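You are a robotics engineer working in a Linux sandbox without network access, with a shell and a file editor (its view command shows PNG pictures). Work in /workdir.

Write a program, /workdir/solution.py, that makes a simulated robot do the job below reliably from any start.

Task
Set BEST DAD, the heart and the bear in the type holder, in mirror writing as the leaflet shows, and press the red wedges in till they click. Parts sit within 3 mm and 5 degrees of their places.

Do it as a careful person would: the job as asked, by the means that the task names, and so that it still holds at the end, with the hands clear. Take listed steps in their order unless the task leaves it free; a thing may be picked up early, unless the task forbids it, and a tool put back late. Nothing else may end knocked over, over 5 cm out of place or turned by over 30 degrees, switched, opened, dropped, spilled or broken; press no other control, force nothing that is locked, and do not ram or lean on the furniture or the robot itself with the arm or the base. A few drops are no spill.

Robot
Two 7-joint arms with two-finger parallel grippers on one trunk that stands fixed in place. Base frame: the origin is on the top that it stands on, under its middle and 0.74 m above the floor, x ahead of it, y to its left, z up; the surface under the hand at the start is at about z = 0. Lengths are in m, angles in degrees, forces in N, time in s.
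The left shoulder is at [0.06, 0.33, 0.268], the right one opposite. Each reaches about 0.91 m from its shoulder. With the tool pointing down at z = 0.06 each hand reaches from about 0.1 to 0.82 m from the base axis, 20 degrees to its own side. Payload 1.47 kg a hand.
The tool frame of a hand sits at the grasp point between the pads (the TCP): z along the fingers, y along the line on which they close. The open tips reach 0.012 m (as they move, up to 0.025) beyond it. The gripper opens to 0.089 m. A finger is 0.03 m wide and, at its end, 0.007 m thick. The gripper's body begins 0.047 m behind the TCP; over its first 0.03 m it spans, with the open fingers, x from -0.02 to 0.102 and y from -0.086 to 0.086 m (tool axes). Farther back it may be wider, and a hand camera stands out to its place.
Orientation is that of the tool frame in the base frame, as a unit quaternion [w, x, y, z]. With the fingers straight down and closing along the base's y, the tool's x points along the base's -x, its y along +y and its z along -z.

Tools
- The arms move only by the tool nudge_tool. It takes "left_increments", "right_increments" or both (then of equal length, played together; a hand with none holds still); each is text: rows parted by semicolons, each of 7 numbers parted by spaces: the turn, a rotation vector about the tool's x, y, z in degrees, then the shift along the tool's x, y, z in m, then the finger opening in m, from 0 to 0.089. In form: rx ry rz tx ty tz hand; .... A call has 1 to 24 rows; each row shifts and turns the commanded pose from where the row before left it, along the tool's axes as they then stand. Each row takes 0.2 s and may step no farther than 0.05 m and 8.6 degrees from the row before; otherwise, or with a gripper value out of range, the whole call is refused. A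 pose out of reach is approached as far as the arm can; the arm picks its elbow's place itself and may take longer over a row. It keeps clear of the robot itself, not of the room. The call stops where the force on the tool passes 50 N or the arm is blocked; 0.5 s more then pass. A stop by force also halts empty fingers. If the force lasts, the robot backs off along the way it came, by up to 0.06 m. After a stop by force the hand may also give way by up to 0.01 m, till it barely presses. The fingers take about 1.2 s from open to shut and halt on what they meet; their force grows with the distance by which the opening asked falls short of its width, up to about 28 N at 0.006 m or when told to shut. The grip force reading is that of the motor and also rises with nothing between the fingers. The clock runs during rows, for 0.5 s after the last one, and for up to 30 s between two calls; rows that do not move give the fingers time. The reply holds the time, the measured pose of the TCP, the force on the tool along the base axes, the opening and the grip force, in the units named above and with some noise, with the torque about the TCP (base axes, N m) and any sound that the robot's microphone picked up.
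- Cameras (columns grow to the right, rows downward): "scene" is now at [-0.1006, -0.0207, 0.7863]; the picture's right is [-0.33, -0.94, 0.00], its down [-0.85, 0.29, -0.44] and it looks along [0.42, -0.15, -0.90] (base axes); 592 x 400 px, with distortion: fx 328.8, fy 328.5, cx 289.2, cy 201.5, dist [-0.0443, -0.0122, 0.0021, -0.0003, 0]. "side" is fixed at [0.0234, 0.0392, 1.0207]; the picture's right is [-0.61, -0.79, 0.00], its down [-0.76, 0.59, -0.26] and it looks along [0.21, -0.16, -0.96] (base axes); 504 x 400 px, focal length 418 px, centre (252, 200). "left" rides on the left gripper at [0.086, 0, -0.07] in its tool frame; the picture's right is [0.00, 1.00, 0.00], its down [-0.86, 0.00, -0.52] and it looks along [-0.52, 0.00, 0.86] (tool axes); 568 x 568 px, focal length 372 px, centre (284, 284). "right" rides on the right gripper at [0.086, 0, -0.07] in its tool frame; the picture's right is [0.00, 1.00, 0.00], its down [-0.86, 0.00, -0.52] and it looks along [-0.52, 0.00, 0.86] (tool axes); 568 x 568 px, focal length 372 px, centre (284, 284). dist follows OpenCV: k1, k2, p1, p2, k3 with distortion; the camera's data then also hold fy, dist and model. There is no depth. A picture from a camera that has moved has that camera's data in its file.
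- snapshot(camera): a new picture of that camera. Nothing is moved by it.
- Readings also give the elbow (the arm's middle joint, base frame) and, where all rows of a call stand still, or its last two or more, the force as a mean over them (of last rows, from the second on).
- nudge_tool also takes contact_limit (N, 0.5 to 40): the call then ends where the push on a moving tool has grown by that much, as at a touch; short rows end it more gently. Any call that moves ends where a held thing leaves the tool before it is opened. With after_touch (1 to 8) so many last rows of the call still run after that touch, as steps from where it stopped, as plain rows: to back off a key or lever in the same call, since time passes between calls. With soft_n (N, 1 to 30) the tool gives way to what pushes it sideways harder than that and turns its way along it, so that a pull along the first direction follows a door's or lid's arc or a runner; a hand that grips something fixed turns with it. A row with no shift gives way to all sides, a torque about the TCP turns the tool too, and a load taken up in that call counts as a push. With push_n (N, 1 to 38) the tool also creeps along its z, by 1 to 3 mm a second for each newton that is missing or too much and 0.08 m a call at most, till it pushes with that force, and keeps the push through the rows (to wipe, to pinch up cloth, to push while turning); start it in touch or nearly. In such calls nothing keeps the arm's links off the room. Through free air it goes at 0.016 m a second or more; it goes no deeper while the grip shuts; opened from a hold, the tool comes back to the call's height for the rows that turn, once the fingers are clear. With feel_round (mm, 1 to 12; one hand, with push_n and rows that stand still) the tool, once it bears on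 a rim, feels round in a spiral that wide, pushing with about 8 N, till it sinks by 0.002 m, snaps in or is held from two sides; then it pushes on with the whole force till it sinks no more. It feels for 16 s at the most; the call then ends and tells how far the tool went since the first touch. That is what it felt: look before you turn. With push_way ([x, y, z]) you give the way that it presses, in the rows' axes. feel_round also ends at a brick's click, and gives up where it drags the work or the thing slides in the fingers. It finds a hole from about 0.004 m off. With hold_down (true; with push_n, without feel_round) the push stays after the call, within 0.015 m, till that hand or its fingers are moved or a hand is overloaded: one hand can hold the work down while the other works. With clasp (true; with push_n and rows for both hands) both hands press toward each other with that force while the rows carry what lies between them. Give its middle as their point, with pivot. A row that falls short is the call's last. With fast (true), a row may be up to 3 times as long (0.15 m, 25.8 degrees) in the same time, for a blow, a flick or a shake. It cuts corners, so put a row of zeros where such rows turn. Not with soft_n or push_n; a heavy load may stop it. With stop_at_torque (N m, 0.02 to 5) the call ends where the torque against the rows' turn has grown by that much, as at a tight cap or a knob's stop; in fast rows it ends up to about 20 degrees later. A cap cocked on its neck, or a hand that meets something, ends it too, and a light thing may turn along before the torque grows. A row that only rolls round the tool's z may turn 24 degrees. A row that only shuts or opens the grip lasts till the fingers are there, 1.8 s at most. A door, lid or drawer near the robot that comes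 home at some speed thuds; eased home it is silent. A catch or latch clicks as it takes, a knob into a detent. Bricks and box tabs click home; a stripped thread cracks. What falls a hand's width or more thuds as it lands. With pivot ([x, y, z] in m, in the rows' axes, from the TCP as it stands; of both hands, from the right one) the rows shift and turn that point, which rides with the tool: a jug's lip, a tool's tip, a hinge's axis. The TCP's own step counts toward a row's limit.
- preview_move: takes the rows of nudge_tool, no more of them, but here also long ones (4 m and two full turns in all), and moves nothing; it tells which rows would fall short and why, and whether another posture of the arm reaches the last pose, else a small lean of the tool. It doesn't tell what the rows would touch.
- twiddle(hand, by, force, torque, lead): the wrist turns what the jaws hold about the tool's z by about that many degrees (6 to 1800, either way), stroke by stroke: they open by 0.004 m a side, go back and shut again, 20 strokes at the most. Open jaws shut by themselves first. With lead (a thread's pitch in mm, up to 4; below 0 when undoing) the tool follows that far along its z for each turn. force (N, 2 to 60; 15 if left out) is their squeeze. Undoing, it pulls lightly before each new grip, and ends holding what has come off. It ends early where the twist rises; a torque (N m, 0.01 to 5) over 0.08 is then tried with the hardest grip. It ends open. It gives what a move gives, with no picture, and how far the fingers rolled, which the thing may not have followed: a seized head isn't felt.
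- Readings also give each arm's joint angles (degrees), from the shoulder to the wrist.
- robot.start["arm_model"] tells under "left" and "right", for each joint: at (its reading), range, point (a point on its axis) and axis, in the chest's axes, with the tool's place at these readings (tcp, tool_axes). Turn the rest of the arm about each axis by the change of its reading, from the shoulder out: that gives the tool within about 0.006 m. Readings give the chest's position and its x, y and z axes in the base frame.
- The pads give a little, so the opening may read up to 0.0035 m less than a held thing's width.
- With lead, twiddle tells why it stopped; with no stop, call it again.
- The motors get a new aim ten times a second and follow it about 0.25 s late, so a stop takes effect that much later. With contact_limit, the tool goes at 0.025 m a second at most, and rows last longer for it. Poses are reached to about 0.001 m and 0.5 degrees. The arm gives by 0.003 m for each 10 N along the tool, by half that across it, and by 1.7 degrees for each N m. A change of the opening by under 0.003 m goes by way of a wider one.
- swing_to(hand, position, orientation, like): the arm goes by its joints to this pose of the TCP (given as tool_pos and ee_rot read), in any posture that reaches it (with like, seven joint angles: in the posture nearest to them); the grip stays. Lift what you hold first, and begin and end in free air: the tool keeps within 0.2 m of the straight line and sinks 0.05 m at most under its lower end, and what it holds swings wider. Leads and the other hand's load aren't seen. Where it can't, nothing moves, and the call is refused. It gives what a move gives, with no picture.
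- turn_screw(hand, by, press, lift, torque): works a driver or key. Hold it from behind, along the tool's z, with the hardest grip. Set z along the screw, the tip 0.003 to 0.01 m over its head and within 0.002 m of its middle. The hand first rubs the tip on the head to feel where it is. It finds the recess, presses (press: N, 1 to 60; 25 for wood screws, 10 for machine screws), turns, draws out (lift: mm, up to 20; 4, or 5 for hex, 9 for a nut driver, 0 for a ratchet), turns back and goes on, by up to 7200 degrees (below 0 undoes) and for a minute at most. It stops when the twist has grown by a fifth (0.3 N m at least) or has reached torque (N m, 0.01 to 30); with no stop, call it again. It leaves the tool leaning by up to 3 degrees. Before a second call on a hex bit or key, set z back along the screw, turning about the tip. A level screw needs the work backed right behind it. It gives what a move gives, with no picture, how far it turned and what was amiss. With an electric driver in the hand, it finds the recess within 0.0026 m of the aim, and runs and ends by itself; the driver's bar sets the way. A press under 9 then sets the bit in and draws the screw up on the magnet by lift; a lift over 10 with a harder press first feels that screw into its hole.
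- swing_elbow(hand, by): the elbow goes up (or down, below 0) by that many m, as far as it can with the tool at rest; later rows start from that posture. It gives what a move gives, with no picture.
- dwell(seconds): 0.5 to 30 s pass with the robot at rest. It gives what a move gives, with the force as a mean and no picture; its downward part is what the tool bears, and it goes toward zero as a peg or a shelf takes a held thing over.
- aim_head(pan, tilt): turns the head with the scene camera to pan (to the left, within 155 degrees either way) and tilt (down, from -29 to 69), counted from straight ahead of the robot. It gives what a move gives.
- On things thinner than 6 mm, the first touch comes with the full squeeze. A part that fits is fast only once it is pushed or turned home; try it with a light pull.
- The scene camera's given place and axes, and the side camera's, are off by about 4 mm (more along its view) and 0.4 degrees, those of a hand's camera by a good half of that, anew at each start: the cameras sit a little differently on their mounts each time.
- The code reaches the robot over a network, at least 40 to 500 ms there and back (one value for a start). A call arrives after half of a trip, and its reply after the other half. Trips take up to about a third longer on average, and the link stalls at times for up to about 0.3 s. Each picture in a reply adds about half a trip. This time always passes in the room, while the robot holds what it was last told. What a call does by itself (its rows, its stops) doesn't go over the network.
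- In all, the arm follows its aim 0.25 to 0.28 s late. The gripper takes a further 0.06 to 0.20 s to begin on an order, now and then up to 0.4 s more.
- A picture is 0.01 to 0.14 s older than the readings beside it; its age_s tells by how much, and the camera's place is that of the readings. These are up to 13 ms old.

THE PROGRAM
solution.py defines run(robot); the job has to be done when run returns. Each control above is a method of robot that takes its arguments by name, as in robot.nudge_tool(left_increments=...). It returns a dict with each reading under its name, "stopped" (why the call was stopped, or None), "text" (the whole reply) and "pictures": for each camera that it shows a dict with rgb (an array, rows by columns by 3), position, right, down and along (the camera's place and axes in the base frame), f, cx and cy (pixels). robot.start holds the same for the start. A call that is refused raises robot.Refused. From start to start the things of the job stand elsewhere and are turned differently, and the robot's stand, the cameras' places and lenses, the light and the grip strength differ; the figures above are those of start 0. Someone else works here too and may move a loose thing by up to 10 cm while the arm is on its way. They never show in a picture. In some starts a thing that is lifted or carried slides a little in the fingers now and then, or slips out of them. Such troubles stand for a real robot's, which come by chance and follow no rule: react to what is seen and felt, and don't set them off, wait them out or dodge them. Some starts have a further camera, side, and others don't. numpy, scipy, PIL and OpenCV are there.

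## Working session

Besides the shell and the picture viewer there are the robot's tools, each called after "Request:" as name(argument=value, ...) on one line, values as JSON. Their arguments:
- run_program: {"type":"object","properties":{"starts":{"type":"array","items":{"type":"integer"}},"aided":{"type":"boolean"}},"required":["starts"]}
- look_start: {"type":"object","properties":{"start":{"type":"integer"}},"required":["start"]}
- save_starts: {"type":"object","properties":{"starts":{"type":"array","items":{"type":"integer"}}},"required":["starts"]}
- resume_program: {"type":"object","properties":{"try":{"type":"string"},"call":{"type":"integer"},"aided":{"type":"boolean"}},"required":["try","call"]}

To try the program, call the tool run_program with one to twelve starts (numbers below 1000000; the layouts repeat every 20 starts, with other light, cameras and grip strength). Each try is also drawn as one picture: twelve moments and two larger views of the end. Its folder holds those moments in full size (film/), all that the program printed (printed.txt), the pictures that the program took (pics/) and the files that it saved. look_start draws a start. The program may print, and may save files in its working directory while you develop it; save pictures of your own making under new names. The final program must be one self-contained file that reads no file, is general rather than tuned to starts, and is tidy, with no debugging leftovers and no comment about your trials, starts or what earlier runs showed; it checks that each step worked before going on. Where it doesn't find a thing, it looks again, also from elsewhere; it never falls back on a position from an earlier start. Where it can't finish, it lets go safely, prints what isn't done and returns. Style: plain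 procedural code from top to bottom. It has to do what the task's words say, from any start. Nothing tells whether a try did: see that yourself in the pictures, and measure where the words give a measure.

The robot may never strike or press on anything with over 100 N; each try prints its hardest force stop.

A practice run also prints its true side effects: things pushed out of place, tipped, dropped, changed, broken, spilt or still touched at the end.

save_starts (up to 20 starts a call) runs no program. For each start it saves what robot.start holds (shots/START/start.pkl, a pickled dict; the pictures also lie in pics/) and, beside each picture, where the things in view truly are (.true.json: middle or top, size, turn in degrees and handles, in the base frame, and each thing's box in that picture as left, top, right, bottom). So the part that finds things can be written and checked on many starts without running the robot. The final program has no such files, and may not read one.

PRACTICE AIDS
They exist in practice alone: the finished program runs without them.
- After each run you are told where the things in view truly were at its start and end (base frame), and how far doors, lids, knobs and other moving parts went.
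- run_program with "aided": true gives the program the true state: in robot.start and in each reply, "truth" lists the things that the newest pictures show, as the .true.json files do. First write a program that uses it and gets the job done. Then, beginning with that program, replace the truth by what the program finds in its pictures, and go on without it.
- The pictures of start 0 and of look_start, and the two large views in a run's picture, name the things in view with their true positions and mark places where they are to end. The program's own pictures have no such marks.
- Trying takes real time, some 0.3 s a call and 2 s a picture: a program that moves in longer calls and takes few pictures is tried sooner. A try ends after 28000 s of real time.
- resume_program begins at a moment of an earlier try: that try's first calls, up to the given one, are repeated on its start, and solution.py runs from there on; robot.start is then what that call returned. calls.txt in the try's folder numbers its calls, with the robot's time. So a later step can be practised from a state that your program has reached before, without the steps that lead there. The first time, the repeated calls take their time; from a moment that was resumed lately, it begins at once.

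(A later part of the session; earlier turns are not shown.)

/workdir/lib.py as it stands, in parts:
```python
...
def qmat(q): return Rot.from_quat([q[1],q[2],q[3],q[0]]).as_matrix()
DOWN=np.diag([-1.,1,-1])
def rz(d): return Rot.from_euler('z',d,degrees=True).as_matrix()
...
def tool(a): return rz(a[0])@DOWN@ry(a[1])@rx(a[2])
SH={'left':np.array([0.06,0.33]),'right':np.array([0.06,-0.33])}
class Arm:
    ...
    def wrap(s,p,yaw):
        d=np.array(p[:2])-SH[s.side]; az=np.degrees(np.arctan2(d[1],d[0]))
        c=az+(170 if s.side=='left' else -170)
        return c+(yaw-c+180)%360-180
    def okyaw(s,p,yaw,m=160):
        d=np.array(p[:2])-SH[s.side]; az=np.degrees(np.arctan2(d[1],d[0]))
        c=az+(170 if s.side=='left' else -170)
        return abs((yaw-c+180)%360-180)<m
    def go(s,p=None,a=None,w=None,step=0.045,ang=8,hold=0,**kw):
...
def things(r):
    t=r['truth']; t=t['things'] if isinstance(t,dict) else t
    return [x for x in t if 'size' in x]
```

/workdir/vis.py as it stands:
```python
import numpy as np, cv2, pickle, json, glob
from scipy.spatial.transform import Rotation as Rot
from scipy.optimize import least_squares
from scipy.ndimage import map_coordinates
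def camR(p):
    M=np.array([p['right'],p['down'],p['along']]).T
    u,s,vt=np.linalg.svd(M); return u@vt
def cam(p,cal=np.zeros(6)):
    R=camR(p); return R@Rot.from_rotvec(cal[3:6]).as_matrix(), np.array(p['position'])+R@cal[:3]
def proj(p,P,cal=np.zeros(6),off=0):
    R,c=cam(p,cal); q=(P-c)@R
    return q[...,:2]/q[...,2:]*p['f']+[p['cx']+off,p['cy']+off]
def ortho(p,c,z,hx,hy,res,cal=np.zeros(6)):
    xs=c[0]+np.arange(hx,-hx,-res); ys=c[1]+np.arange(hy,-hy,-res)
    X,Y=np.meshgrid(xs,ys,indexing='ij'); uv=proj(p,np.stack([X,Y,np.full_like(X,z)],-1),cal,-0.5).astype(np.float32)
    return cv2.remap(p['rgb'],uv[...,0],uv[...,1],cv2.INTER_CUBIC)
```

View /workdir/v/a.png

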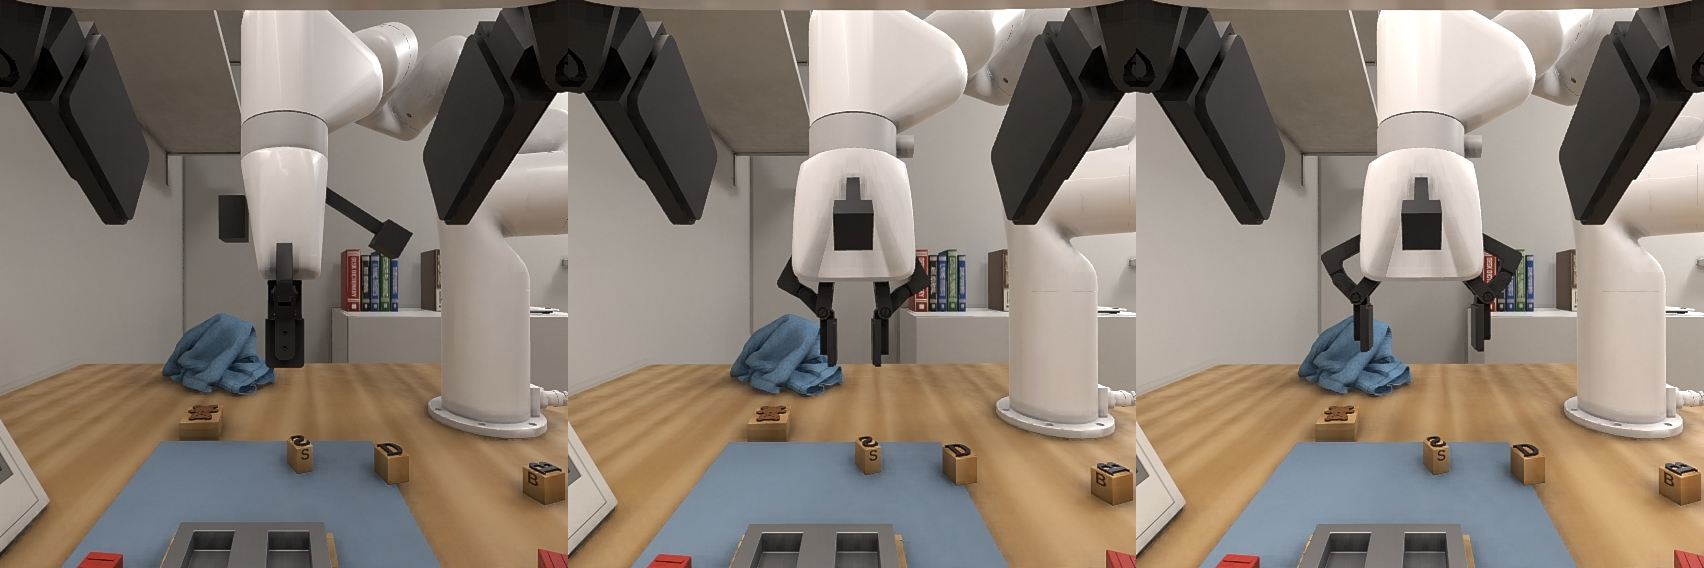

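View /workdir/v/b.png

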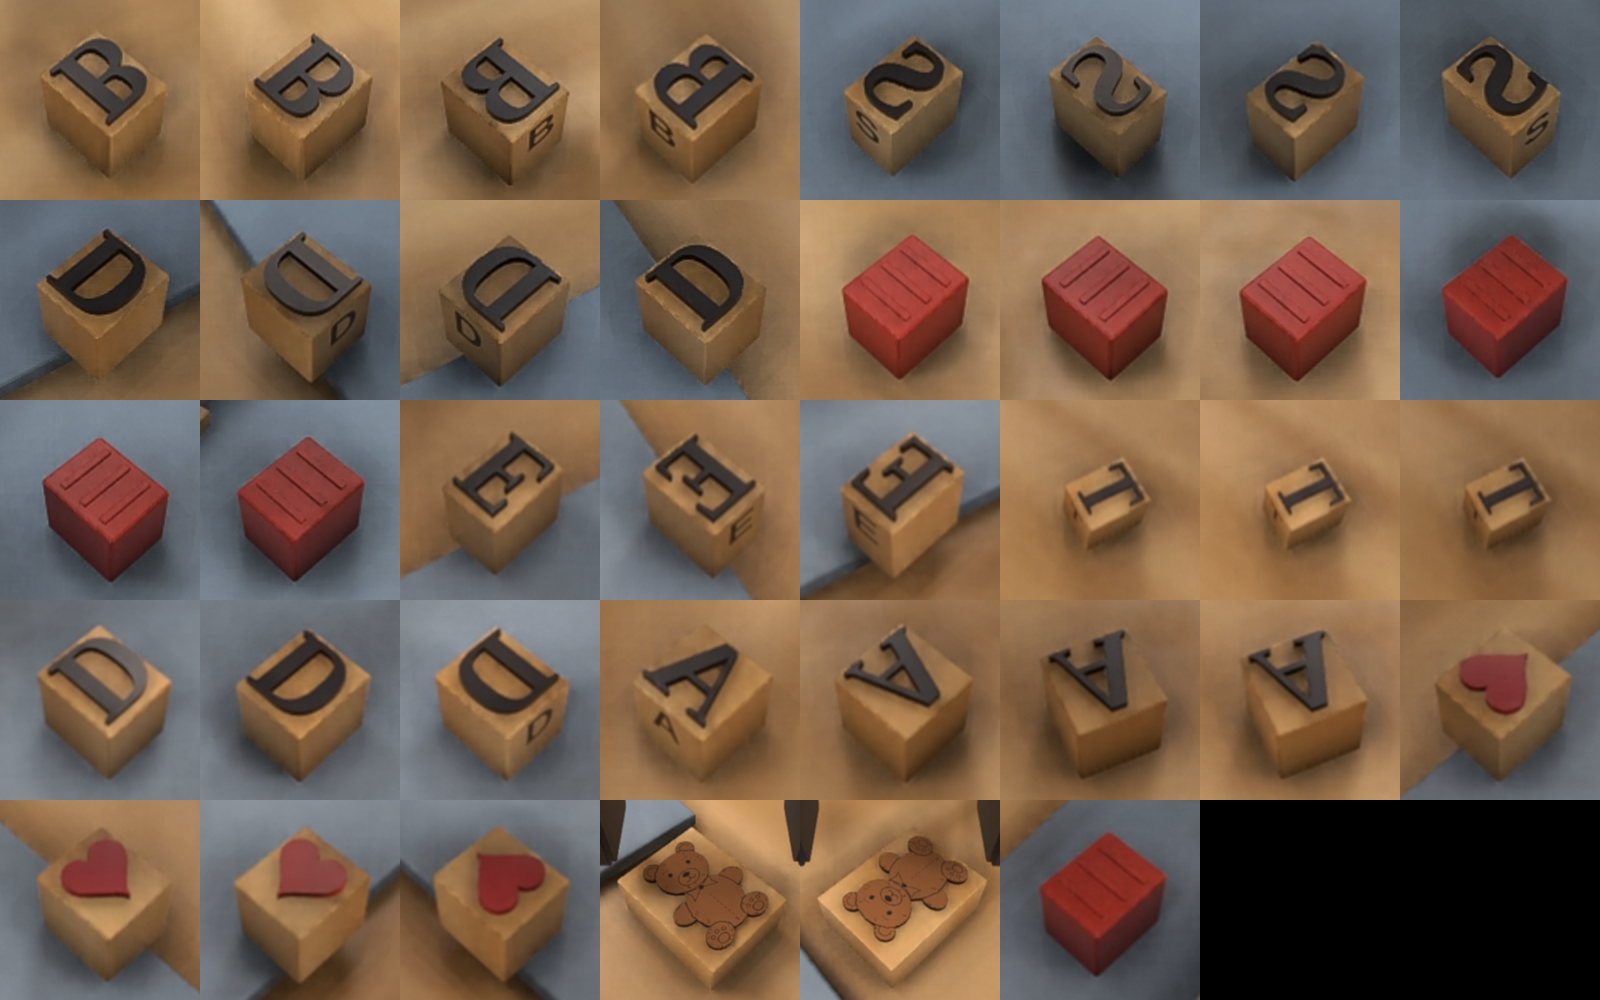

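```bash
cd /workdir; cat > /tmp/c.py <<'E'
import sys; sys.path.insert(0,'/workdir')
from vis import *
from lib import *
S=pickle.load(open('runs/004_start1/shots.pkl','rb'))
for i,(t,p,r) in enumerate(S[3:]):
    side='left' if i<14 else 'right'
    if i%2 and i<22: continue
    e=Rot.from_matrix(qmat(r[side+'_ee_rot'])@DOWN).as_euler('ZYX',degrees=True)
    print(i,side[0],np.round(r[side+'_tool_pos'],2),round(e[0]),np.round(r[side+'_joint angles']).astype(int),np.round(r[side+'_elbow'],2))
E
python3 /tmp/c.py; python3 -c "
import json,glob,numpy as np
P=[]
for s in range(20):
    seen={}
    for f in glob.glob(f'shots/{s}/pics/*.true.json'):
        for t in json.load(open(f))['things']:
            if 'size' in t: seen[(t['name'],tuple(t['centre']))]=t
    h=[t for t in seen.values() if t['name']=='type holder'][0]['centre']
    l=[t for t in seen.values() if t['name']=='type leaflet'][0]
    ps=[t for t in seen.values() if t['name'][:4] not in('type','sett')]
    C=np.array([t['centre'] for t in ps]); d=np.linalg.norm(C[:,None,:2]-C[None,:,:2],axis=2)+np.eye(12)
    a=np.radians(l['yaw']+90); n=np.array([np.cos(a),np.sin(a)]); u=np.array([-n[1],n[0]])
    q=C[:,:2]-l['centre'][:2]; dl=np.where(abs(q@u)<0.25,-(q@n)-0.0965,1).min()
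    r=C[:,:2]-h[:2]; dh=np.maximum(abs(r[:,0])-0.042,abs(r[:,1])-0.093).min()
    ds=np.minimum(np.linalg.norm(C[:,:2]-[0.06,0.33],axis=1),np.linalg.norm(C[:,:2]-[0.06,-0.33],axis=1)).min()
    print(s,'x',C[:,0].min(),C[:,0].max(),'rel',r.min(0).round(2),r.max(0).round(2),'pair %.3f leaf %.3f holder %.3f shoulder %.3f'%(d.min(),dl,dh,ds))
"
```

```text
0 l [ 0.11 -0.17  0.06] -26 [  73   21   11  121   -6   39 -118] [0.1  0.18 0.52]
2 l [ 0.09 -0.16  0.06] 154 [103  20 -17 124  10  37  54] [0.04 0.19 0.53]
4 l [ 0.3  -0.2   0.07] -23 [  66   32   -1  101    1   47 -138] [0.14 0.15 0.49]
6 l [ 0.28 -0.19  0.06] 157 [ 98  35 -35 105  26  49  27] [0.06 0.13 0.49]
8 l [ 0.23 -0.18  0.06] -31 [  80   26   -8  112    5   43 -142] [0.1  0.16 0.51]
10 l [ 0.21 -0.17  0.06] 149 [112  29 -41 115  27  45  24] [0.02 0.15 0.5 ]
12 l [ 0.17 -0.06  0.05] 23 [112   8 -37 142   9  32 -89] [0.06 0.24 0.55]
14 r [ 0.33 -0.42  0.3 ] -60 [ 53 -63 -42 135 -37  98 -96] [-0.06 -0.54  0.44]
16 r [ 0.33 -0.42  0.3 ] -60 [ 53 -63 -42 135 -37  98 -96] [-0.06 -0.54  0.44]
18 r [0.21 0.08 0.07] 150 [ 73   9  -2 136   1  35 100] [ 0.09 -0.24  0.55]
20 r [0.23 0.07 0.06] -30 [ 58   9   9 137  -2  34 -81] [ 0.11 -0.25  0.55]
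22 r [0.13 0.21 0.13] -145 [ 78  20   5 108  -2  52  48] [ 0.09 -0.18  0.53]
23 r [0.13 0.21 0.13] -144 [ 78  20   5 108  -2  52  48] [ 0.09 -0.18  0.53]
24 r [0.27 0.21 0.06] 162 [ 73  32  -5 102   3  46  85] [ 0.12 -0.14  0.49]
25 r [0.27 0.19 0.06] -108 [ 58  30  11 105  -8  45   1] [ 0.15 -0.17  0.5 ]
26 r [0.29 0.2  0.06] -18 [ 42  35  28 101 -21  49 -82] [ 0.2  -0.17  0.48]
27 r [0.19 0.29 0.06] 116 [ 84  44  -8  83   6  54 138] [ 0.09 -0.09  0.44]
28 r [0.19 0.28 0.06] -154 [70 41 10 88 -9 51 57] [ 0.13 -0.11  0.46]
29 r [0.19 0.28 0.06] -133 [ 67  41  14  88 -12  51  38] [ 0.14 -0.11  0.45]
30 r [0.19 0.28 0.06] -133 [ 67  41  14  88 -12  51  38] [ 0.14 -0.11  0.45]
31 r [0.21 0.18 0.06] 135 [118  35 -49 112  35  49  94] [ 0.   -0.14  0.49]
32 r [0.21 0.16 0.07] -135 [105  26 -34 116  21  43  13] [ 0.05 -0.16  0.51]
33 r [0.23 0.17 0.07] -45 [ 89  24 -18 116  11  42 -71] [ 0.08 -0.17  0.51]
34 r [0.23 0.18 0.07] 45 [  73   25   -1  112    0   43 -154] [ 0.11 -0.16  0.51]
35 r [ 0.4  -0.28  0.06] 49 [ 28  -3 -19 154  -2  30 141] [ 0.09 -0.33  0.56]
36 r [ 0.4  -0.29  0.06] -41 [  35   -4  -29  154   -4   30 -130] [ 0.1  -0.33  0.56]
37 r [ 0.4  -0.06  0.07] -51 [ 45   9  -7 136   2  35 -92] [ 0.14 -0.26  0.55]
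0 x 0.141 0.454 rel [-0.18 -0.33] [0.13 0.31] pair 0.045 leaf 0.094 holder 0.046 shoulder 0.129
1 x 0.102 0.393 rel [-0.22 -0.29] [0.07 0.28] pair 0.068 leaf 0.076 holder 0.030 shoulder 0.116
2 x 0.155 0.424 rel [-0.16 -0.27] [0.1  0.26] pair 0.055 leaf 0.057 holder 0.043 shoulder 0.140
3 x 0.117 0.447 rel [-0.2  -0.32] [0.13 0.28] pair 0.039 leaf 0.037 holder 0.031 shoulder 0.158
4 x 0.043 0.376 rel [-0.28 -0.3 ] [0.06 0.22] pair 0.059 leaf 0.194 holder 0.058 shoulder 0.155
5 x 0.12 0.458 rel [-0.2  -0.29] [0.14 0.33] pair 0.043 leaf 0.026 holder 0.029 shoulder 0.143
6 x 0.122 0.434 rel [-0.2 -0.3] [0.11 0.32] pair 0.035 leaf 0.047 holder 0.053 shoulder 0.143
7 x 0.101 0.357 rel [-0.17 -0.32] [0.09 0.35] pair 0.060 leaf 0.076 holder 0.045 shoulder 0.137
8 x 0.11 0.4 rel [-0.16 -0.19] [0.13 0.22] pair 0.050 leaf 0.025 holder 0.038 shoulder 0.162
9 x 0.089 0.399 rel [-0.18 -0.32] [0.13 0.3 ] pair 0.052 leaf 0.048 holder 0.040 shoulder 0.199
10 x 0.116 0.374 rel [-0.15 -0.32] [0.1  0.32] pair 0.040 leaf 0.061 holder 0.051 shoulder 0.161
11 x 0.135 0.45 rel [-0.18 -0.34] [0.13 0.29] pair 0.046 leaf 0.040 holder 0.045 shoulder 0.153
12 x 0.058 0.419 rel [-0.16 -0.28] [0.2  0.22] pair 0.064 leaf 0.056 holder 0.032 shoulder 0.138
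13 x 0.128 0.454 rel [-0.19 -0.29] [0.13 0.26] pair 0.045 leaf 0.048 holder 0.029 shoulder 0.162
14 x 0.147 0.437 rel [-0.17 -0.3 ] [0.12 0.29] pair 0.042 leaf 0.079 holder 0.027 shoulder 0.139
15 x 0.143 0.417 rel [-0.18 -0.32] [0.1  0.22] pair 0.041 leaf 0.063 holder 0.039 shoulder 0.139
16 x 0.109 0.398 rel [-0.16 -0.32] [0.13 0.27] pair 0.058 leaf 0.021 holder 0.023 shoulder 0.129
17 x 0.093 0.41 rel [-0.18 -0.14] [0.14 0.28] pair 0.041 leaf 0.035 holder 0.034 shoulder 0.105
18 x 0.142 0.445 rel [-0.18 -0.24] [0.12 0.33] pair 0.045 leaf 0.073 holder 0.027 shoulder 0.127
19 x 0.156 0.456 rel [-0.16 -0.31] [0.14 0.29] pair 0.066 leaf 0.021 holder 0.028 shoulder 0.163
```

```bash
cd /workdir; cat lib.py > solution.py; cat >> solution.py <<'E'
def run(robot):
    A={s:Arm(robot,s) for s in('left','right')}
    T=things(robot.start); shots=[]
    def snap(a,tag):
        r=robot.snapshot(camera=a.side); shots.append((tag,r['pictures'][a.side],dict(a.last,pictures=None,truth=None)))
    def park(a):
        a.go([a.p[0],a.p[1],max(a.p[2],0.25)]); sg=1 if a.side=='left' else -1
        a.go([0.33,0.42*sg,0.3],[60*sg])
    for a in A.values(): park(a)
    H=np.array([t for t in T if t['name']=='type holder'][0]['centre']);H[2]=0.0247
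    cur=None
    def use(side):
        nonlocal cur
        if cur is not None and cur is not A[side]: park(cur)
        cur=A[side]; return cur
    for side in A:
        a=use(side); sg=1 if side=='left' else -1
        for y,pt,z in((90,0,0.10),(180,25,0.12),(270,0,0.10),(180,-10,0.07)):
            a.go(H*[1,1,0]+rz(y*sg)@[0.02,0,z],[y*sg,pt],hold=1); snap(a,'holder')
    edge=-0.085
    for i in (0,1,2,3,9):
        t=T[i]; c=np.array(t['centre']); w=t['size'][0]
        d={s:np.linalg.norm(c[:2]-SH[s]) for s in SH}
        a=use(min(d,key=lambda s:abs(d[s]-0.43)))
        k=0 if a.okyaw(c,t['yaw'],130) else 1
        y=a.wrap(c,t['yaw']+180*k); z0=t['foot_top_z'][0]
        off=w/2-0.0165; up=0.0135+0.0253
        p=np.array([c[0],c[1],z0])+rz(t['yaw'])@[off,0,up]
        a.go([a.p[0],a.p[1],0.12]); a.go([p[0],p[1],0.12],[y,0],0.034); a.go(p+[0,0,0.02]); snap(a,t)
        a.verbose=True
        a.go(p,contact_limit=5); a.go(w=0.0); snap(a,'grip')
        a.verbose=False
        a.go([p[0],p[1],0.10])
        gap=0.003 if i<9 else 0.0008
        q=H+[0.021,edge+gap+w/2-off,up]
        y=a.wrap(q,-90+180*k)
        a.go([q[0],q[1],0.10],[y,0]); a.go(q+[0,0,0.003]); snap(a,'over')
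        a.verbose=True; print('PART',i,'entry z',q[2])
        for tries in range(4):
            r=a.go(q-[0,0,0.0135],contact_limit=4,step=0.002)
            if a.mp[2]<q[2]-0.003: break
            a.go(q+[0,0,0.001])
        if i<9:
            a.go(a.p+[0,0,0.001])
            a.go(a.p+[0,-0.006,0],contact_limit=3,step=0.001)
        else:
            snap(a,'wedge in')
            for f in (8,14,20):
                r=a.go(push_n=f,hold=8); print(r['text'].split('head pan')[1])
        edge+=w
        snap(a,'in')
        a.go(w=0.029); a.verbose=False; a.go(a.p+[0,0,0.03]); snap(a,'after')
    a.go(w=0.0); a.verbose=True
    p=H+[0.021,edge-0.009+0.004,0.05]
    a.go(p); r=a.go(p-[0,0,0.03],contact_limit=3,step=0.002); print(r['text'].split('head pan')[1])
    for f in (10,20,30,38):
        r=a.go(push_n=f,hold=8); print(r['text'].split('head pan')[1])
    a.go(a.p+[0,0,0.04]); a.go(w=0.06); snap(a,'end')
    a.verbose=False
    a.go(H*[1,1,0]+[0,0,0.08],[a.wrap(H,0),-10]); snap(a,'end')
    pickle.dump(shots,open('shots.pkl','wb'))
    print('\n'*3000)
E
```

```text
(no output)
```

Request:
run_program(starts=[14], aided=true)

```text
start 14: the program ran to its end; ended at 179 s after 130 calls; force stops 0; side effects: none; picture: runs/005_start14/film.png
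truly, at the start (base frame, m): wood type letter middle [0.326, -0.181, 0.02], turned -104.0 degrees; wood type letter middle [0.383, 0.291, 0.011], turned 137.0 degrees; wood type letter middle [0.159, -0.016, 0.011], turned -73.0 degrees; wood type letter middle [0.147, 0.193, 0.011], turned 174.0 degrees; wood type letter middle [0.435, 0.291, 0.011], turned 134.0 degrees; wood type letter middle [0.251, 0.012, 0.02], turned -165.0 degrees; wood type letter middle [0.437, -0.305, 0.011], turned -176.0 degrees; heart block middle [0.158, 0.026, 0.011], turned 15.0 degrees; bear block middle [0.414, 0.011, 0.02], turned 116.0 degrees; locking wedge middle [0.186, 0.271, 0.01], turned -180.0 degrees; locking wedge middle [0.41, -0.22, 0.019], turned -156.0 degrees; locking wedge middle [0.306, 0.226, 0.019], turned 52.0 degrees; type leaflet middle [0.596, -0.017, 0.133], turned -93.0 degrees; type holder middle [0.32, 0.0, 0.017], turned -90.0 degrees; setting board middle [0.32, 0.0, 0.008], turned -90.0 degrees; blue t-shirt middle [0.417, -0.529, 0.032], its own corners (two of the hem, then the upper outer ends) [[0.496, -0.524, 0.001], [0.424, -0.533, 0.001], [0.368, -0.431, 0.001], [0.472, -0.606, 0.001]], the middle of its top edge [0.333, -0.507, 0.005], 21% lying open
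truly, at the end (base frame, m): wood type letter middle [0.342, -0.075, 0.025], turned -90.0 degrees; wood type letter middle [0.341, -0.058, 0.025], turned -90.0 degrees; wood type letter middle [0.342, -0.043, 0.025], turned -90.0 degrees; wood type letter middle [0.341, -0.027, 0.025], turned -90.0 degrees; wood type letter middle [0.435, 0.291, 0.011], turned 134.0 degrees; wood type letter middle [0.251, 0.012, 0.02], turned -165.0 degrees; wood type letter middle [0.437, -0.305, 0.011], turned -176.0 degrees; heart block middle [0.158, 0.026, 0.011], turned 15.0 degrees; bear block middle [0.414, 0.011, 0.02], turned 116.0 degrees; locking wedge middle [0.342, -0.008, 0.024], turned -90.0 degrees; locking wedge middle [0.41, -0.22, 0.019], turned -156.0 degrees; locking wedge middle [0.306, 0.226, 0.019], turned 52.0 degrees; type holder middle [0.321, 0.001, 0.017], turned -90.0 degrees; setting board middle [0.32, 0.0, 0.008], turned -90.0 degrees; type leaflet middle [0.596, -0.017, 0.133], turned -93.0 degrees; guest towel middle [0.447, 0.549, 0.023], its own corners [[0.572, 0.578, 0.001], [0.459, 0.591, 0.004], [0.301, 0.606, 0.003], [0.434, 0.507, 0.017]], 18% lying open
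```

```bash
cd /workdir; d=$(ls -d runs/* | tail -1); grep -v '^$' $d/printed.txt | sed 's/the force on the tool chang//; s/\[-*[0-9]*\. *0\. *0\.\] //' | cut -c1-200
```

```text
go right [ 0.3278 -0.1737  0.0478] err [-0.1  0.   0.3] [ 0.   0.3 -0. ] w 0.0339 0.0 F [-0.4, -0.4, 0.1]  46.2 []
go right [ 0.3278 -0.1737  0.0478] err [-0.1  0.   0.3] [ 0.   0.3 -0. ] w 0.0221 26.6 F [0.4, -0.3, -0.4]  47.6 []
PART 0 entry z 0.0635
go right [ 0.341  -0.0655  0.05  ] err [0.5 0.  3.1] [0.1 0.2 0. ] w 0.0221 27.0 F [-1.6, -0.3, 0.4] stopped in row 9 (right hand): ed 54.7 []
go right [ 0.3415 -0.0655  0.0541] err [ 0.  0. -1.] [ 0. -0.  0.] w 0.0221 27.0 F [-0.1, 0.3, -0.5]  55.5 []
go right [ 0.3415 -0.0715  0.0541] err [ 0.2  3.  -0.1] [ 0. -0.  0.] w 0.0221 26.3 F [-0.1, 1.1, 0.0] stopped in row 7 (right hand): ed 57.5 []
go right [ 0.3417 -0.0685  0.054 ] err [ 0.  -0.1 -0.1] [ 0. -0.  0.] w 0.0287 0.1 F [-0.1, -0.4, 0.6]  58.6 []
go left [0.33 0.42 0.12] err [-0.5  3.6 -2.6] [-0.1  0.2 -0.1] w 0.0887 0.1 F [-0.2, -0.4, -0.5]  64.6 []
go left [0.3892 0.2852 0.0388] err [ 1.  -0.1 -2. ] [ 0.1 -0.   0.1] w 0.0342 0.1 F [-1.0, -0.3, 0.2]  69.8 []
go left [0.3892 0.2852 0.0388] err [ 1.1 -0.1 -1.8] [ 0.1 -0.   0.1] w 0.0219 26.5 F [0.0, -0.7, 0.2]  71.2 []
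PART 1 entry z 0.0635
go left [ 0.341  -0.0475  0.05  ] err [-0.1 -1.6  1.1] [-0.1  0.1  0.4] w 0.0219 27.0 F [0.5, 0.5, 0.3] stopped in row 9 (left hand): ed  79.9 []
go left [ 0.3409 -0.0491  0.0521] [270.   0.  -0.] err [ 0.  0. -1.] [-0. -0.  0.] w 0.0219 27.1 F [0.0, 0.9, 0.5]  80.6 []
go left [ 0.3409 -0.0551  0.0521] [270.   0.  -0.] err [-0.1  5.8 -0.9] [ 0.   0.2 -0.1] w 0.0219 26.7 F [0.7, 2.1, -0.2] stopped in row 3 (left hand): ed  81.8 []
go left [ 0.3408 -0.0493  0.0512] [270.   0.  -0.] err [-0.  0.  0.] w 0.0287 0.1 F [0.0, -1.1, 0.1]  83.4 []
go left [ 0.1564 -0.0074  0.0388] err [-0.8 -1.8 -1.6] [0.1 0.2 0. ] w 0.0343 0.1 F [-0.6, 0.0, 0.3]  92.6 []
go left [ 0.1564 -0.0074  0.0388] err [-0.8 -2.  -1.6] [0.1 0.3 0. ] w 0.022 27.0 F [-0.1, -0.2, 0.1]  94.0 []
PART 2 entry z 0.0635
go left [ 0.341  -0.0315  0.05  ] err [-0.3  0.1  1.7] [ 0.   0.2 -0.3] w 0.022 27.3 F [0.3, -0.6, 0.5]  101.5 []
go left [ 0.341  -0.0315  0.051 ] err [-0.3  0.1  0.8] [ 0.   0.2 -0.3] w 0.022 26.4 F [-0.5, -0.3, -0.1]  102.3 []
go left [ 0.341  -0.0375  0.051 ] err [0.  1.3 1.5] [ 0.   0.  -0.3] w 0.022 27.0 F [-0.3, 2.7, 1.3]  104.1 []
go left [ 0.341  -0.0375  0.051 ] err [0.2 0.3 1.9] [ 0.   0.  -0.3] w 0.0288 0.0 F [0.0, -0.1, 0.0]  105.7 []
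go right [0.155  0.1922 0.0388] err [ 2.   1.4 -2.5] [-0.2  0.2  0.2] w 0.0339 0.1 F [-0.5, -0.7, -0.2]  119.5 []
go right [0.155  0.1922 0.0388] err [ 2.   1.4 -2.4] [-0.1  0.2  0.2] w 0.0222 27.0 F [0.6, -0.5, 0.9]  120.8 []
go right [0.155  0.1922 0.1   ] err [ 2.4  1.7 -3.4] [-0.2  0.2  0.2] w 0.0222 26.6 F [0.2, 0.0, -0.3]  122.7 []
PART 3 entry z 0.0635
go right [ 0.341  -0.0165  0.05  ] err [-0.4 -0.4  1.1] [-0.   0.2  0.1] w 0.0222 26.8 F [2.6, -0.4, 0.7]  129.2 []
go right [ 0.341  -0.0165  0.051 ] err [-0.5 -0.6  0.6] [-0.   0.2  0.1] w 0.0222 26.4 F [4.2, 0.4, -1.1]  130.0 []
go right [ 0.341  -0.0225  0.051 ] err [-0.5  3.8  0.6] [-0.2  0.3  0. ] w 0.0222 26.9 F [-0.2, 1.8, 0.5] stopped in row 5 (right hand): ed 131.6 []
go right [ 0.3405 -0.0187  0.0516] [-90.   0.  -0.] err [ 0.1  0.1 -0.1] [ 0.6 -0.1  0. ] w 0.0287 0.1 F [0.1, 0.0, 0.0]  132.7 []
go right [0.1935 0.271  0.0388] err [-0.6  1.9 -1.7] [-0.3 -0.3  0. ] w 0.034 0.1 F [-0.4, -0.6, -0.3]  140.1 []
go right [0.1935 0.271  0.0388] err [-0.5  1.9 -1.6] [-0.3 -0.3  0.1] w 0.0221 26.3 F [0.5, 0.6, 0.2]  141.5 []
PART 9 entry z 0.0635
go right [ 0.341  -0.0017  0.05  ] err [-0.3  0.5  1.2] [-0.  -0.3  0.3] w 0.0221 26.7 F [1.1, 2.0, -2.1] stopped in row 9 (right hand): ed 149.4 []
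go right [ 0.3407 -0.0012  0.0512] [-90.  -0.  -0.] err [0.  0.1 0. ] [-0.1 -0.1  0. ] w 0.0221 27.1 F [0.3, -2.4, 7.1]  151.9 []
, tilt: [4.6, 63.1]
go right [ 0.3407 -0.0011  0.0512] [-90.  -0.  -0.] err [0.1 0.2 0. ] [ 0.1 -0.1 -0. ] w 0.0221 27.5 F [-3.1, -4.4, 12.9]  154.3 []
, tilt: [4.6, 63.1]
go right [ 0.3408 -0.0009  0.0512] [-90.  -0.  -0.] err [ 0.1  0.2 -0.1] [ 0.1 -0.2 -0.2] w 0.0221 26.8 F [-3.1, -5.4, 17.5]  156.7 []
, tilt: [4.6, 63.1]
go right [ 0.3409 -0.0007  0.0511] [-90.  -1.   0.] err [-0.1 -0.1 -0.1] [-0.1  0.1  0. ] w 0.0289 0.0 F [0.4, 0.2, 0.4]  158.2 []
go right [ 0.3409 -0.0007  0.0811] [-90.  -1.   0.] err [-0.8 -1.2 -7.2] [ 0.2  0.7 -0. ] w 0.0291 0.0 F [0.4, -0.1, -0.1]  159.2 []
go right [ 0.341  -0.006   0.0747] [-90.  -0.   0.] err [ 0.5  0.6 -1.2] [ 0.1 -0.1  0. ] w 0.0 21.1 F [0.0, 0.5, 0.0]  161.4 []
go right [ 0.341  -0.006   0.0447] [-90.  -0.   0.] err [ 0.2  0.2 16.5] [ 0.1 -0.1  0. ] w 0.0 21.0 F [-0.5, 0.5, 0.4] stopped in row 8 (right hand): ed 163.6 []
, tilt: [4.6, 63.1]
stopped in row 8 (right hand): ed by as much as was asked; the commanded pose now lies on the row's line, as far along as the tool got
go right [ 0.3412 -0.0058  0.0612] [-90.  -0.   0.] err [ 0.2  1.8 -0.2] [-0.2  0.   0. ] w 0.0 21.3 F [-1.6, 0.1, 10.3]  166.0 []
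, tilt: [4.6, 63.1]
go right [ 0.3414 -0.004   0.061 ] [-90.  -0.   0.] err [ 0.2  0.4 -0.2] [-0.  -0.3  0.2] w 0.0 21.0 F [-5.3, -2.0, 19.5]  168.4 []
, tilt: [4.6, 63.1]
go right [ 0.3416 -0.0036  0.0608] [-90.  -0.   0.] err [ 0.2  0.1 -0.4] [-0.1 -0.2  0. ] w 0.0 20.7 F [-8.0, -6.1, 28.9]  170.8 []
, tilt: [4.6, 63.1]
go right [ 0.3418 -0.0035  0.0604] [-90.  -1.   0.] err [ 0.4  0.5 -0.1] [-0.1 -0.2  0. ] w 0.0 21.3 F [-11.6, -8.0, 37.8]  173.2 []
, tilt: [4.6, 63.1]
go right [ 0.3422 -0.003   0.1003] [-90.  -1.   0.] err [ -2.2  -3.4 -17.9] [ 0.3  0.5 -0.3] w 0.0 22.0 F [-0.2, 0.5, 0.0]  173.9 []
go right [ 0.34   -0.0064  0.0824] [-90.  -0.   0.] err [0.3 0.2 0.2] [-0. -0.  0.] w 0.0594 0.1 F [-0.4, 0.1, 0.6]  175.7 []
```

```bash
cd /workdir; cat > /tmp/c.py <<'E'
import sys; sys.path.insert(0,'/workdir')
from vis import *
S=pickle.load(open('runs/005_start14/shots.pkl','rb'))
tags=[s[0] if isinstance(s[0],str) else 'part' for s in S]; print(tags)
i=tags.index('wedge in'); print(S[i][2]['text'][-700:]); print(S[i][2].keys())
sel=[9,10,11,20,21,30,31,-1]
ims=[S[i][1]['rgb'][120:470,110:460,::-1] for i in sel]; ims[-1]=cv2.resize(S[-1][1]['rgb'][0:400,84:484,::-1],(350,350))
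cv2.imwrite('v/a.png',np.vstack([np.hstack(ims[:4]),np.hstack(ims[4:])]))
E
python3 /tmp/c.py; grep -i -c click runs/005_start14/calls.txt; tail -32 runs/005_start14/calls.txt | tr '\n' ';'
```

```text
['holder', 'holder', 'holder', 'holder', 'holder', 'holder', 'holder', 'holder', 'part', 'grip', 'over', 'in', 'after', 'part', 'grip', 'over', 'in', 'after', 'part', 'grip', 'over', 'in', 'after', 'part', 'grip', 'over', 'in', 'after', 'part', 'grip', 'over', 'wedge in', 'in', 'after', 'end', 'end']
lbow: [-0.097, 0.4136, 0.5042]
right_tool_pos: [0.3407, -0.0012, 0.0512]
right_ee_rot: [0.002, 0.709, 0.705, -0.002]
right_force: [1.1, 2.0, -2.1]
right_torque: [0.07, -0.18, 0.0]
right_width: 0.0221
right_grip_force: 26.7
right_joint angles: [23.1, 12.4, 25.9, 136.3, -10.1, 33.2, -32.7]
right_elbow: [0.1516, -0.2654, 0.5449]
right joints allow a turn about the tool's z of: [220.0, -180.0]
chest position: [-0.0001, 0.0001, 0.2678]
chest axes: [[1.0, 0.0, 0.0], [0.0, 1.0, 0.0], [0.0, 0.0, 1.0]]
head pan, tilt: [4.6, 63.1]
heard: snap
stopped in row 9 (right hand): the force on the tool changed by as much as was asked; the commanded pose now lies on the row's line, as far along as the tool got
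dict_keys(['stopped', 'text', 'time', 'left_tool_pos', 'left_ee_rot', 'left_force', 'left_torque', 'left_width', 'left_grip_force', 'left_joint angles', 'left_elbow', 'right_tool_pos', 'right_ee_rot', 'right_force', 'right_torque', 'right_width', 'right_grip_force', 'right_joint angles', 'right_elbow', "right joints allow a turn about the tool's z of", 'chest position', 'chest axes', 'head pan, tilt', 'heard', 'stopped in row 9 (right hand)', 'truth', 'pictures'])
0
99 134.5 s nudge_tool;100 137.6 s nudge_tool;101 138.6 s nudge_tool;102 138.7 s snapshot;103 140.1 s nudge_tool;104 141.5 s nudge_tool;105 141.6 s snapshot;106 142.8 s nudge_tool;107 145.8 s nudge_tool;108 146.6 s nudge_tool;109 146.6 s snapshot;110 149.4 s nudge_tool;111 149.5 s snapshot;112 151.9 s nudge_tool;113 154.3 s nudge_tool;114 156.7 s nudge_tool;115 156.8 s snapshot;116 158.2 s nudge_tool;117 159.2 s nudge_tool;118 159.2 s snapshot;119 160.7 s nudge_tool;120 161.4 s nudge_tool;121 163.6 s nudge_tool;122 166.0 s nudge_tool;123 168.4 s nudge_tool;124 170.8 s nudge_tool;125 173.2 s nudge_tool;126 173.9 s nudge_tool;127 175.7 s nudge_tool;128 175.8 s snapshot;129 179.1 s nudge_tool;130 179.1 s snapshot;
```

View /workdir/v/a.png

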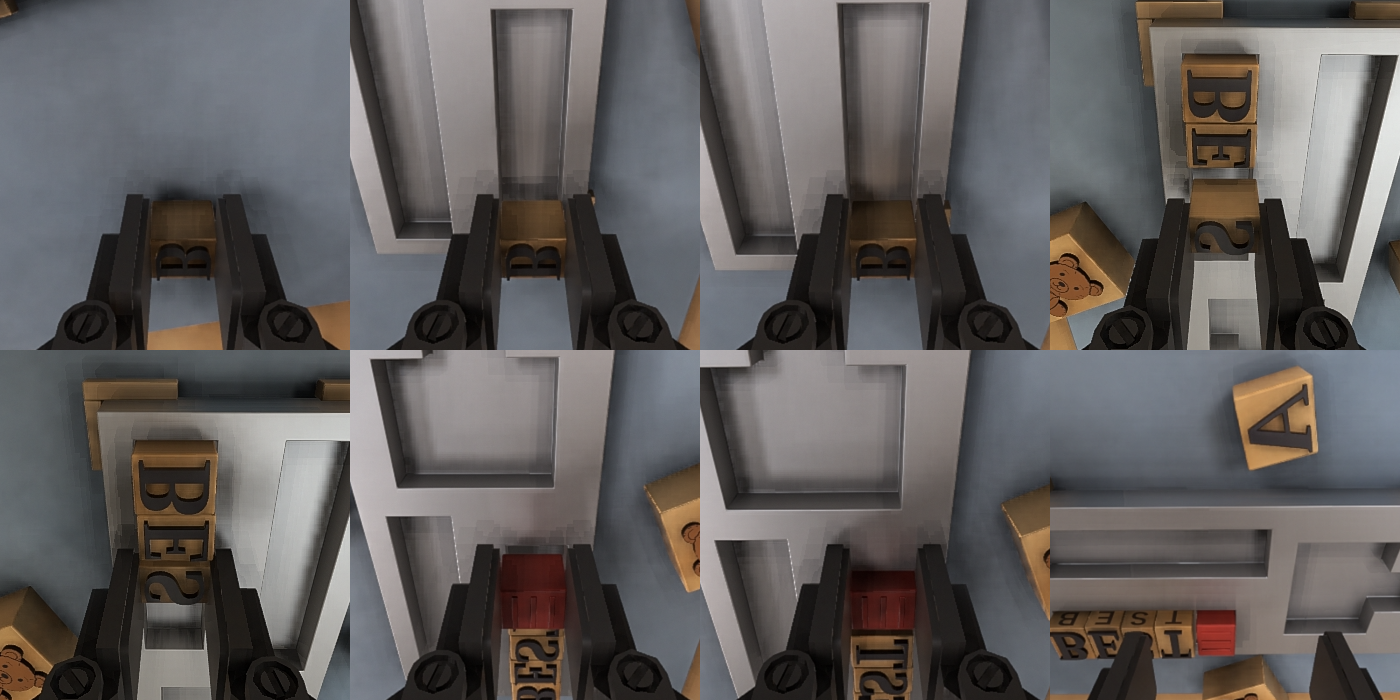

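```bash
cd /workdir
python3 -c "
import sys,pickle; sys.path.insert(0,'.')
from vis import *
p=pickle.load(open('shots/1/start.pkl','rb'))['pictures']['scene']; R=camR(p)
for uv in ((262,306),(314,306),(288,332)):
    d=R@[(uv[0]-p['cx'])/p['f'],(uv[1]-p['cy'])/p['f'],1]; print(p['position']-d*p['position'][2]/d[2])
"
mkdir -p src; cat > src/a_motion.py <<'E'
import cv2
import numpy as np
from scipy.ndimage import map_coordinates
from scipy.spatial.transform import Rotation

SIDES = {"left": 1, "right": -1}
FINGERS_DOWN = np.diag([-1.0, 1.0, -1.0])
WIDE_OPEN = 0.089
FINGER_HALF_WIDTH = 0.015
BOARD_SIZE = np.array([0.49, 0.21, 0.009])
HOLDER_SIZE = np.array([0.186, 0.084, 0.0157])
LEAFLET_SIZE = np.array([0.42, 0.193, 0.265])
LEAFLET_LEAN = np.radians(27)


# ---------------------------------------------------------------- poses

def turn(axis, degrees):
    return Rotation.from_euler(axis, degrees, degrees=True).as_matrix()


def make_pose(place, axes=np.eye(3)):
    pose = np.eye(4)
    pose[:3, :3], pose[:3, 3] = axes, place
    return pose


def inverse(pose):
    return make_pose(-pose[:3, 3] @ pose[:3, :3], pose[:3, :3].T)


def transform(pose, points):
    return np.asarray(points) @ pose[:3, :3].T + pose[:3, 3]


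def nudged(pose, step):
    """The pose after a shift (m) and a turn (rad) along its own axes."""
    return pose @ make_pose(step[:3], Rotation.from_rotvec(step[3:]).as_matrix())


def shifted(pose, shift):
    return make_pose(pose[:3, 3] + shift, pose[:3, :3])


def difference(first, second):
    """Distance (m) and angle (degrees) between two poses."""
    cosine = (np.trace(first[:3, :3].T @ second[:3, :3]) - 1) / 2
    return np.linalg.norm(first[:3, 3] - second[:3, 3]), np.degrees(np.arccos(np.clip(cosine, -1, 1)))


def heading(pose):
    return np.degrees(np.arctan2(pose[1, 0], pose[0, 0]))


def tool_pose(place, yaw, pitch=0.0, roll=0.0):
    return make_pose(place, turn("z", yaw) @ FINGERS_DOWN @ turn("y", pitch) @ turn("x", roll))


def tool_angles(pose):
    yaw, pitch, roll = Rotation.from_matrix(pose[:3, :3] @ FINGERS_DOWN).as_euler("ZYX", degrees=True)
    return np.array([yaw, pitch, -roll])


def wrapped(degrees):
    return (degrees + 180) % 360 - 180


# ---------------------------------------------------------------- the hand and what is in its way

def tip_reach(width):
    """How far the finger tips stand beyond the TCP at this opening."""
    return np.interp(width, [0, 0.015, 0.022, 0.03, 0.04, 0.06, 0.075, 0.089],
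                     [0.0245, 0.0253, 0.0253, 0.025, 0.0241, 0.0211, 0.0175, 0.0122])


def finger_boxes(width):
    """Plate, back, knuckle and link of each finger as (low corner, high corner) in the tool frame."""
    tip, inner = tip_reach(width), width / 2
    shapes = [(FINGER_HALF_WIDTH, inner, inner + 0.007, tip - 0.039, tip),
              (0.010, inner + 0.007, inner + 0.012, tip - 0.039, tip - 0.006),
              (0.013, inner + 0.002, inner + 0.021, tip - 0.058, tip - 0.036),
              (0.013, inner + 0.002, 0.058 + 0.32 * width, -0.075, tip - 0.055)]
    return [(np.array([-x, min(s * y0, s * y1), z0]), np.array([x, max(s * y0, s * y1), z1]))
            for x, y0, y1, z0, z1 in shapes for s in (-1, 1)]


def box_points(low, high, spacing):
    """Points on the surface of a box."""
    counts = np.ceil((high - low) / spacing).astype(int) + 1
    index = np.indices(counts).reshape(3, -1).T
    outside = ((index == 0) | (index == counts - 1)).any(1)
    return low + index[outside] / (counts - 1) * (high - low)


def hand_points(width):
    fingers = [box_points(low, high, 0.005 if high[2] > -0.005 else 0.013) for low, high in finger_boxes(width)]
    body = [((-0.027, -0.052, -0.09), (0.027, 0.052, -0.047)), ((-0.037, -0.052, -0.16), (0.037, 0.052, -0.09)),
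            ((0.068, -0.014, -0.098), (0.104, 0.014, -0.062)), ((0.037, -0.006, -0.125), (0.075, 0.006, -0.085))]
    angle, height = np.meshgrid(np.radians(np.arange(0, 360, 30)), np.arange(-0.30, -0.16, 0.025))
    wrist = np.stack([0.046 * np.cos(angle), 0.046 * np.sin(angle), height], -1).reshape(-1, 3)
    return np.vstack(fingers + [box_points(np.array(a), np.array(b), 0.018) for a, b in body] + [wrist])


def box_distance(points, pose, size):
    beyond = np.abs((points - pose[:3, 3]) @ pose[:3, :3]) - size / 2
    return np.linalg.norm(np.maximum(beyond, 0), axis=-1) + np.minimum(beyond.max(-1), 0)


def room_clearance(job, points):
    """Least distance of the points from the leaflet, the robot's columns and loose clutter, less a margin."""
    gaps = [np.linalg.norm(points[:, :2] - hand["shoulder"], axis=1).min() - 0.062 for hand in job["hands"].values()]
    gaps.append(np.linalg.norm(points[:, :2] - [-0.01, 0], axis=1).min() - 0.055)
    if job["leaflet"] is not None:
        x, y, z = transform(inverse(job["leaflet"]), points).T
        front = z * np.sin(LEAFLET_LEAN) - y * np.cos(LEAFLET_LEAN)
        beside, above, behind = np.abs(x) - LEAFLET_SIZE[0] / 2, z - LEAFLET_SIZE[2], y - LEAFLET_SIZE[1]
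        gaps.append(np.maximum.reduce([front, beside, above, behind]).min() - 0.005)
    return min(gaps)
E
```

```text
[0.00669348 0.05456212 0.        ]
[ 0.00330037 -0.05932788  0.        ]
[-0.04839165 -0.00086896  0.        ]
```

```bash
cd /workdir; python3 - <<'E'
s=open('src/a_motion.py').read()
s=s.replace("gaps.append(np.linalg.norm(points[:, :2] - [-0.01, 0], axis=1).min() - 0.055)","gaps.append(np.linalg.norm(points[:, :2], axis=1).min() - 0.057)")
open('src/a_motion.py','w').write(s)
E
(cat src/a_motion.py; cat lib.py; cat <<'E'
def run(robot):
    A={s:Arm(robot,s) for s in('left','right')}
    T=things(robot.start); shots=[]; rng=np.random.default_rng(int(robot.start['left_tool_pos'][0]*1e4))
    lf=[t for t in T if t['name']=='type leaflet'][0]
    job=dict(hands={s:dict(shoulder=SH[s]) for s in SH},leaflet=make_pose([*lf['centre'][:2],0],rz(lf['yaw']))@make_pose([0,-0.0965,0]))
    def snap(a,tag):
        r=robot.snapshot(camera=a.side); shots.append((tag,a.side,r['pictures'][a.side],a.last[a.side+'_width']))
    def park(a):
        a.go([a.p[0],a.p[1],max(a.p[2],0.31 if a.p[2]>0.2 else 0.2)],hold=1); sg=1 if a.side=='left' else -1
        a.go([0.33,0.45*sg,0.31],[90*sg],0.089,hold=1)
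    for a in A.values(): park(a)
    H=np.array([t for t in T if t['name']=='type holder'][0]['centre'])
    for side,a in A.items():
        sg=1 if side=='left' else -1
        for y in (0.36,0.2,0.04):
            a.go([0.29,(y+0.1)*sg,0.30],[90*sg,14],hold=1); snap(a,'survey')
        a.go([H[0],H[1],0.25],hold=1)
        for y,pt,z in((90,0,0.10),(180,20,0.13),(270,0,0.10),(180,-10,0.07)):
            a.go(H*[1,1,0]+rz(y*sg)@[0.02,0,z],[y*sg,pt],hold=1); snap(a,'holder')
        for i,t in enumerate(T):
            if t['name'][:4] in('type','sett'): continue
            c=np.array(t['centre']); d={s:np.linalg.norm(c[:2]-SH[s]) for s in SH}
            if min(d,key=lambda s:abs(d[s]-0.43))!=side: continue
            y0=rng.uniform(0,360); views=[]
            for k,(dy,pitch,back,up) in enumerate([(0,0,0.015,0.06),(180,0,0.015,0.06),(90,20,0.03,0.06),(270,0,0.015,0.06)]):
                y=a.wrap(c,y0+dy); p=c+rz(y)@[back,0,up]
                if not a.okyaw(c,y,150): continue
                if room_clearance(job,transform(tool_pose(p,y,pitch),hand_points(0.089)))<0.005: continue
                views.append((y,pitch,p))
            for y,pitch,p in sorted(views[:3],key=lambda v:v[0]):
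                hi=0.2 if max(a.p[0],p[0])>H[0]+0.07 else 0.1
                if hi>0.1 or np.linalg.norm(p-a.p)>0.06:
                    a.go([a.p[0],a.p[1],hi],hold=1); a.go([p[0],p[1],hi],[y,pitch],hold=1)
                a.go(p,[y,pitch],hold=2); snap(a,(i,t))
                if 'reach' in a.last['text']: 
                    break
        if side=='left':
            print(robot.preview_move(left_increments='0 0 0 0 0 -0.1 0.05; 0 0 30 0 0 0 0.05'))
            print(robot.preview_move(left_increments='0 0 0 0 0 -0.1 0.05; 0 0 0 1.0 0 0 0.05'))
        park(a)
    pickle.dump((shots,T),open('shots.pkl','wb'))
    print('\n'*3000)
E
) > solution.py
```

```text
(no output)
```

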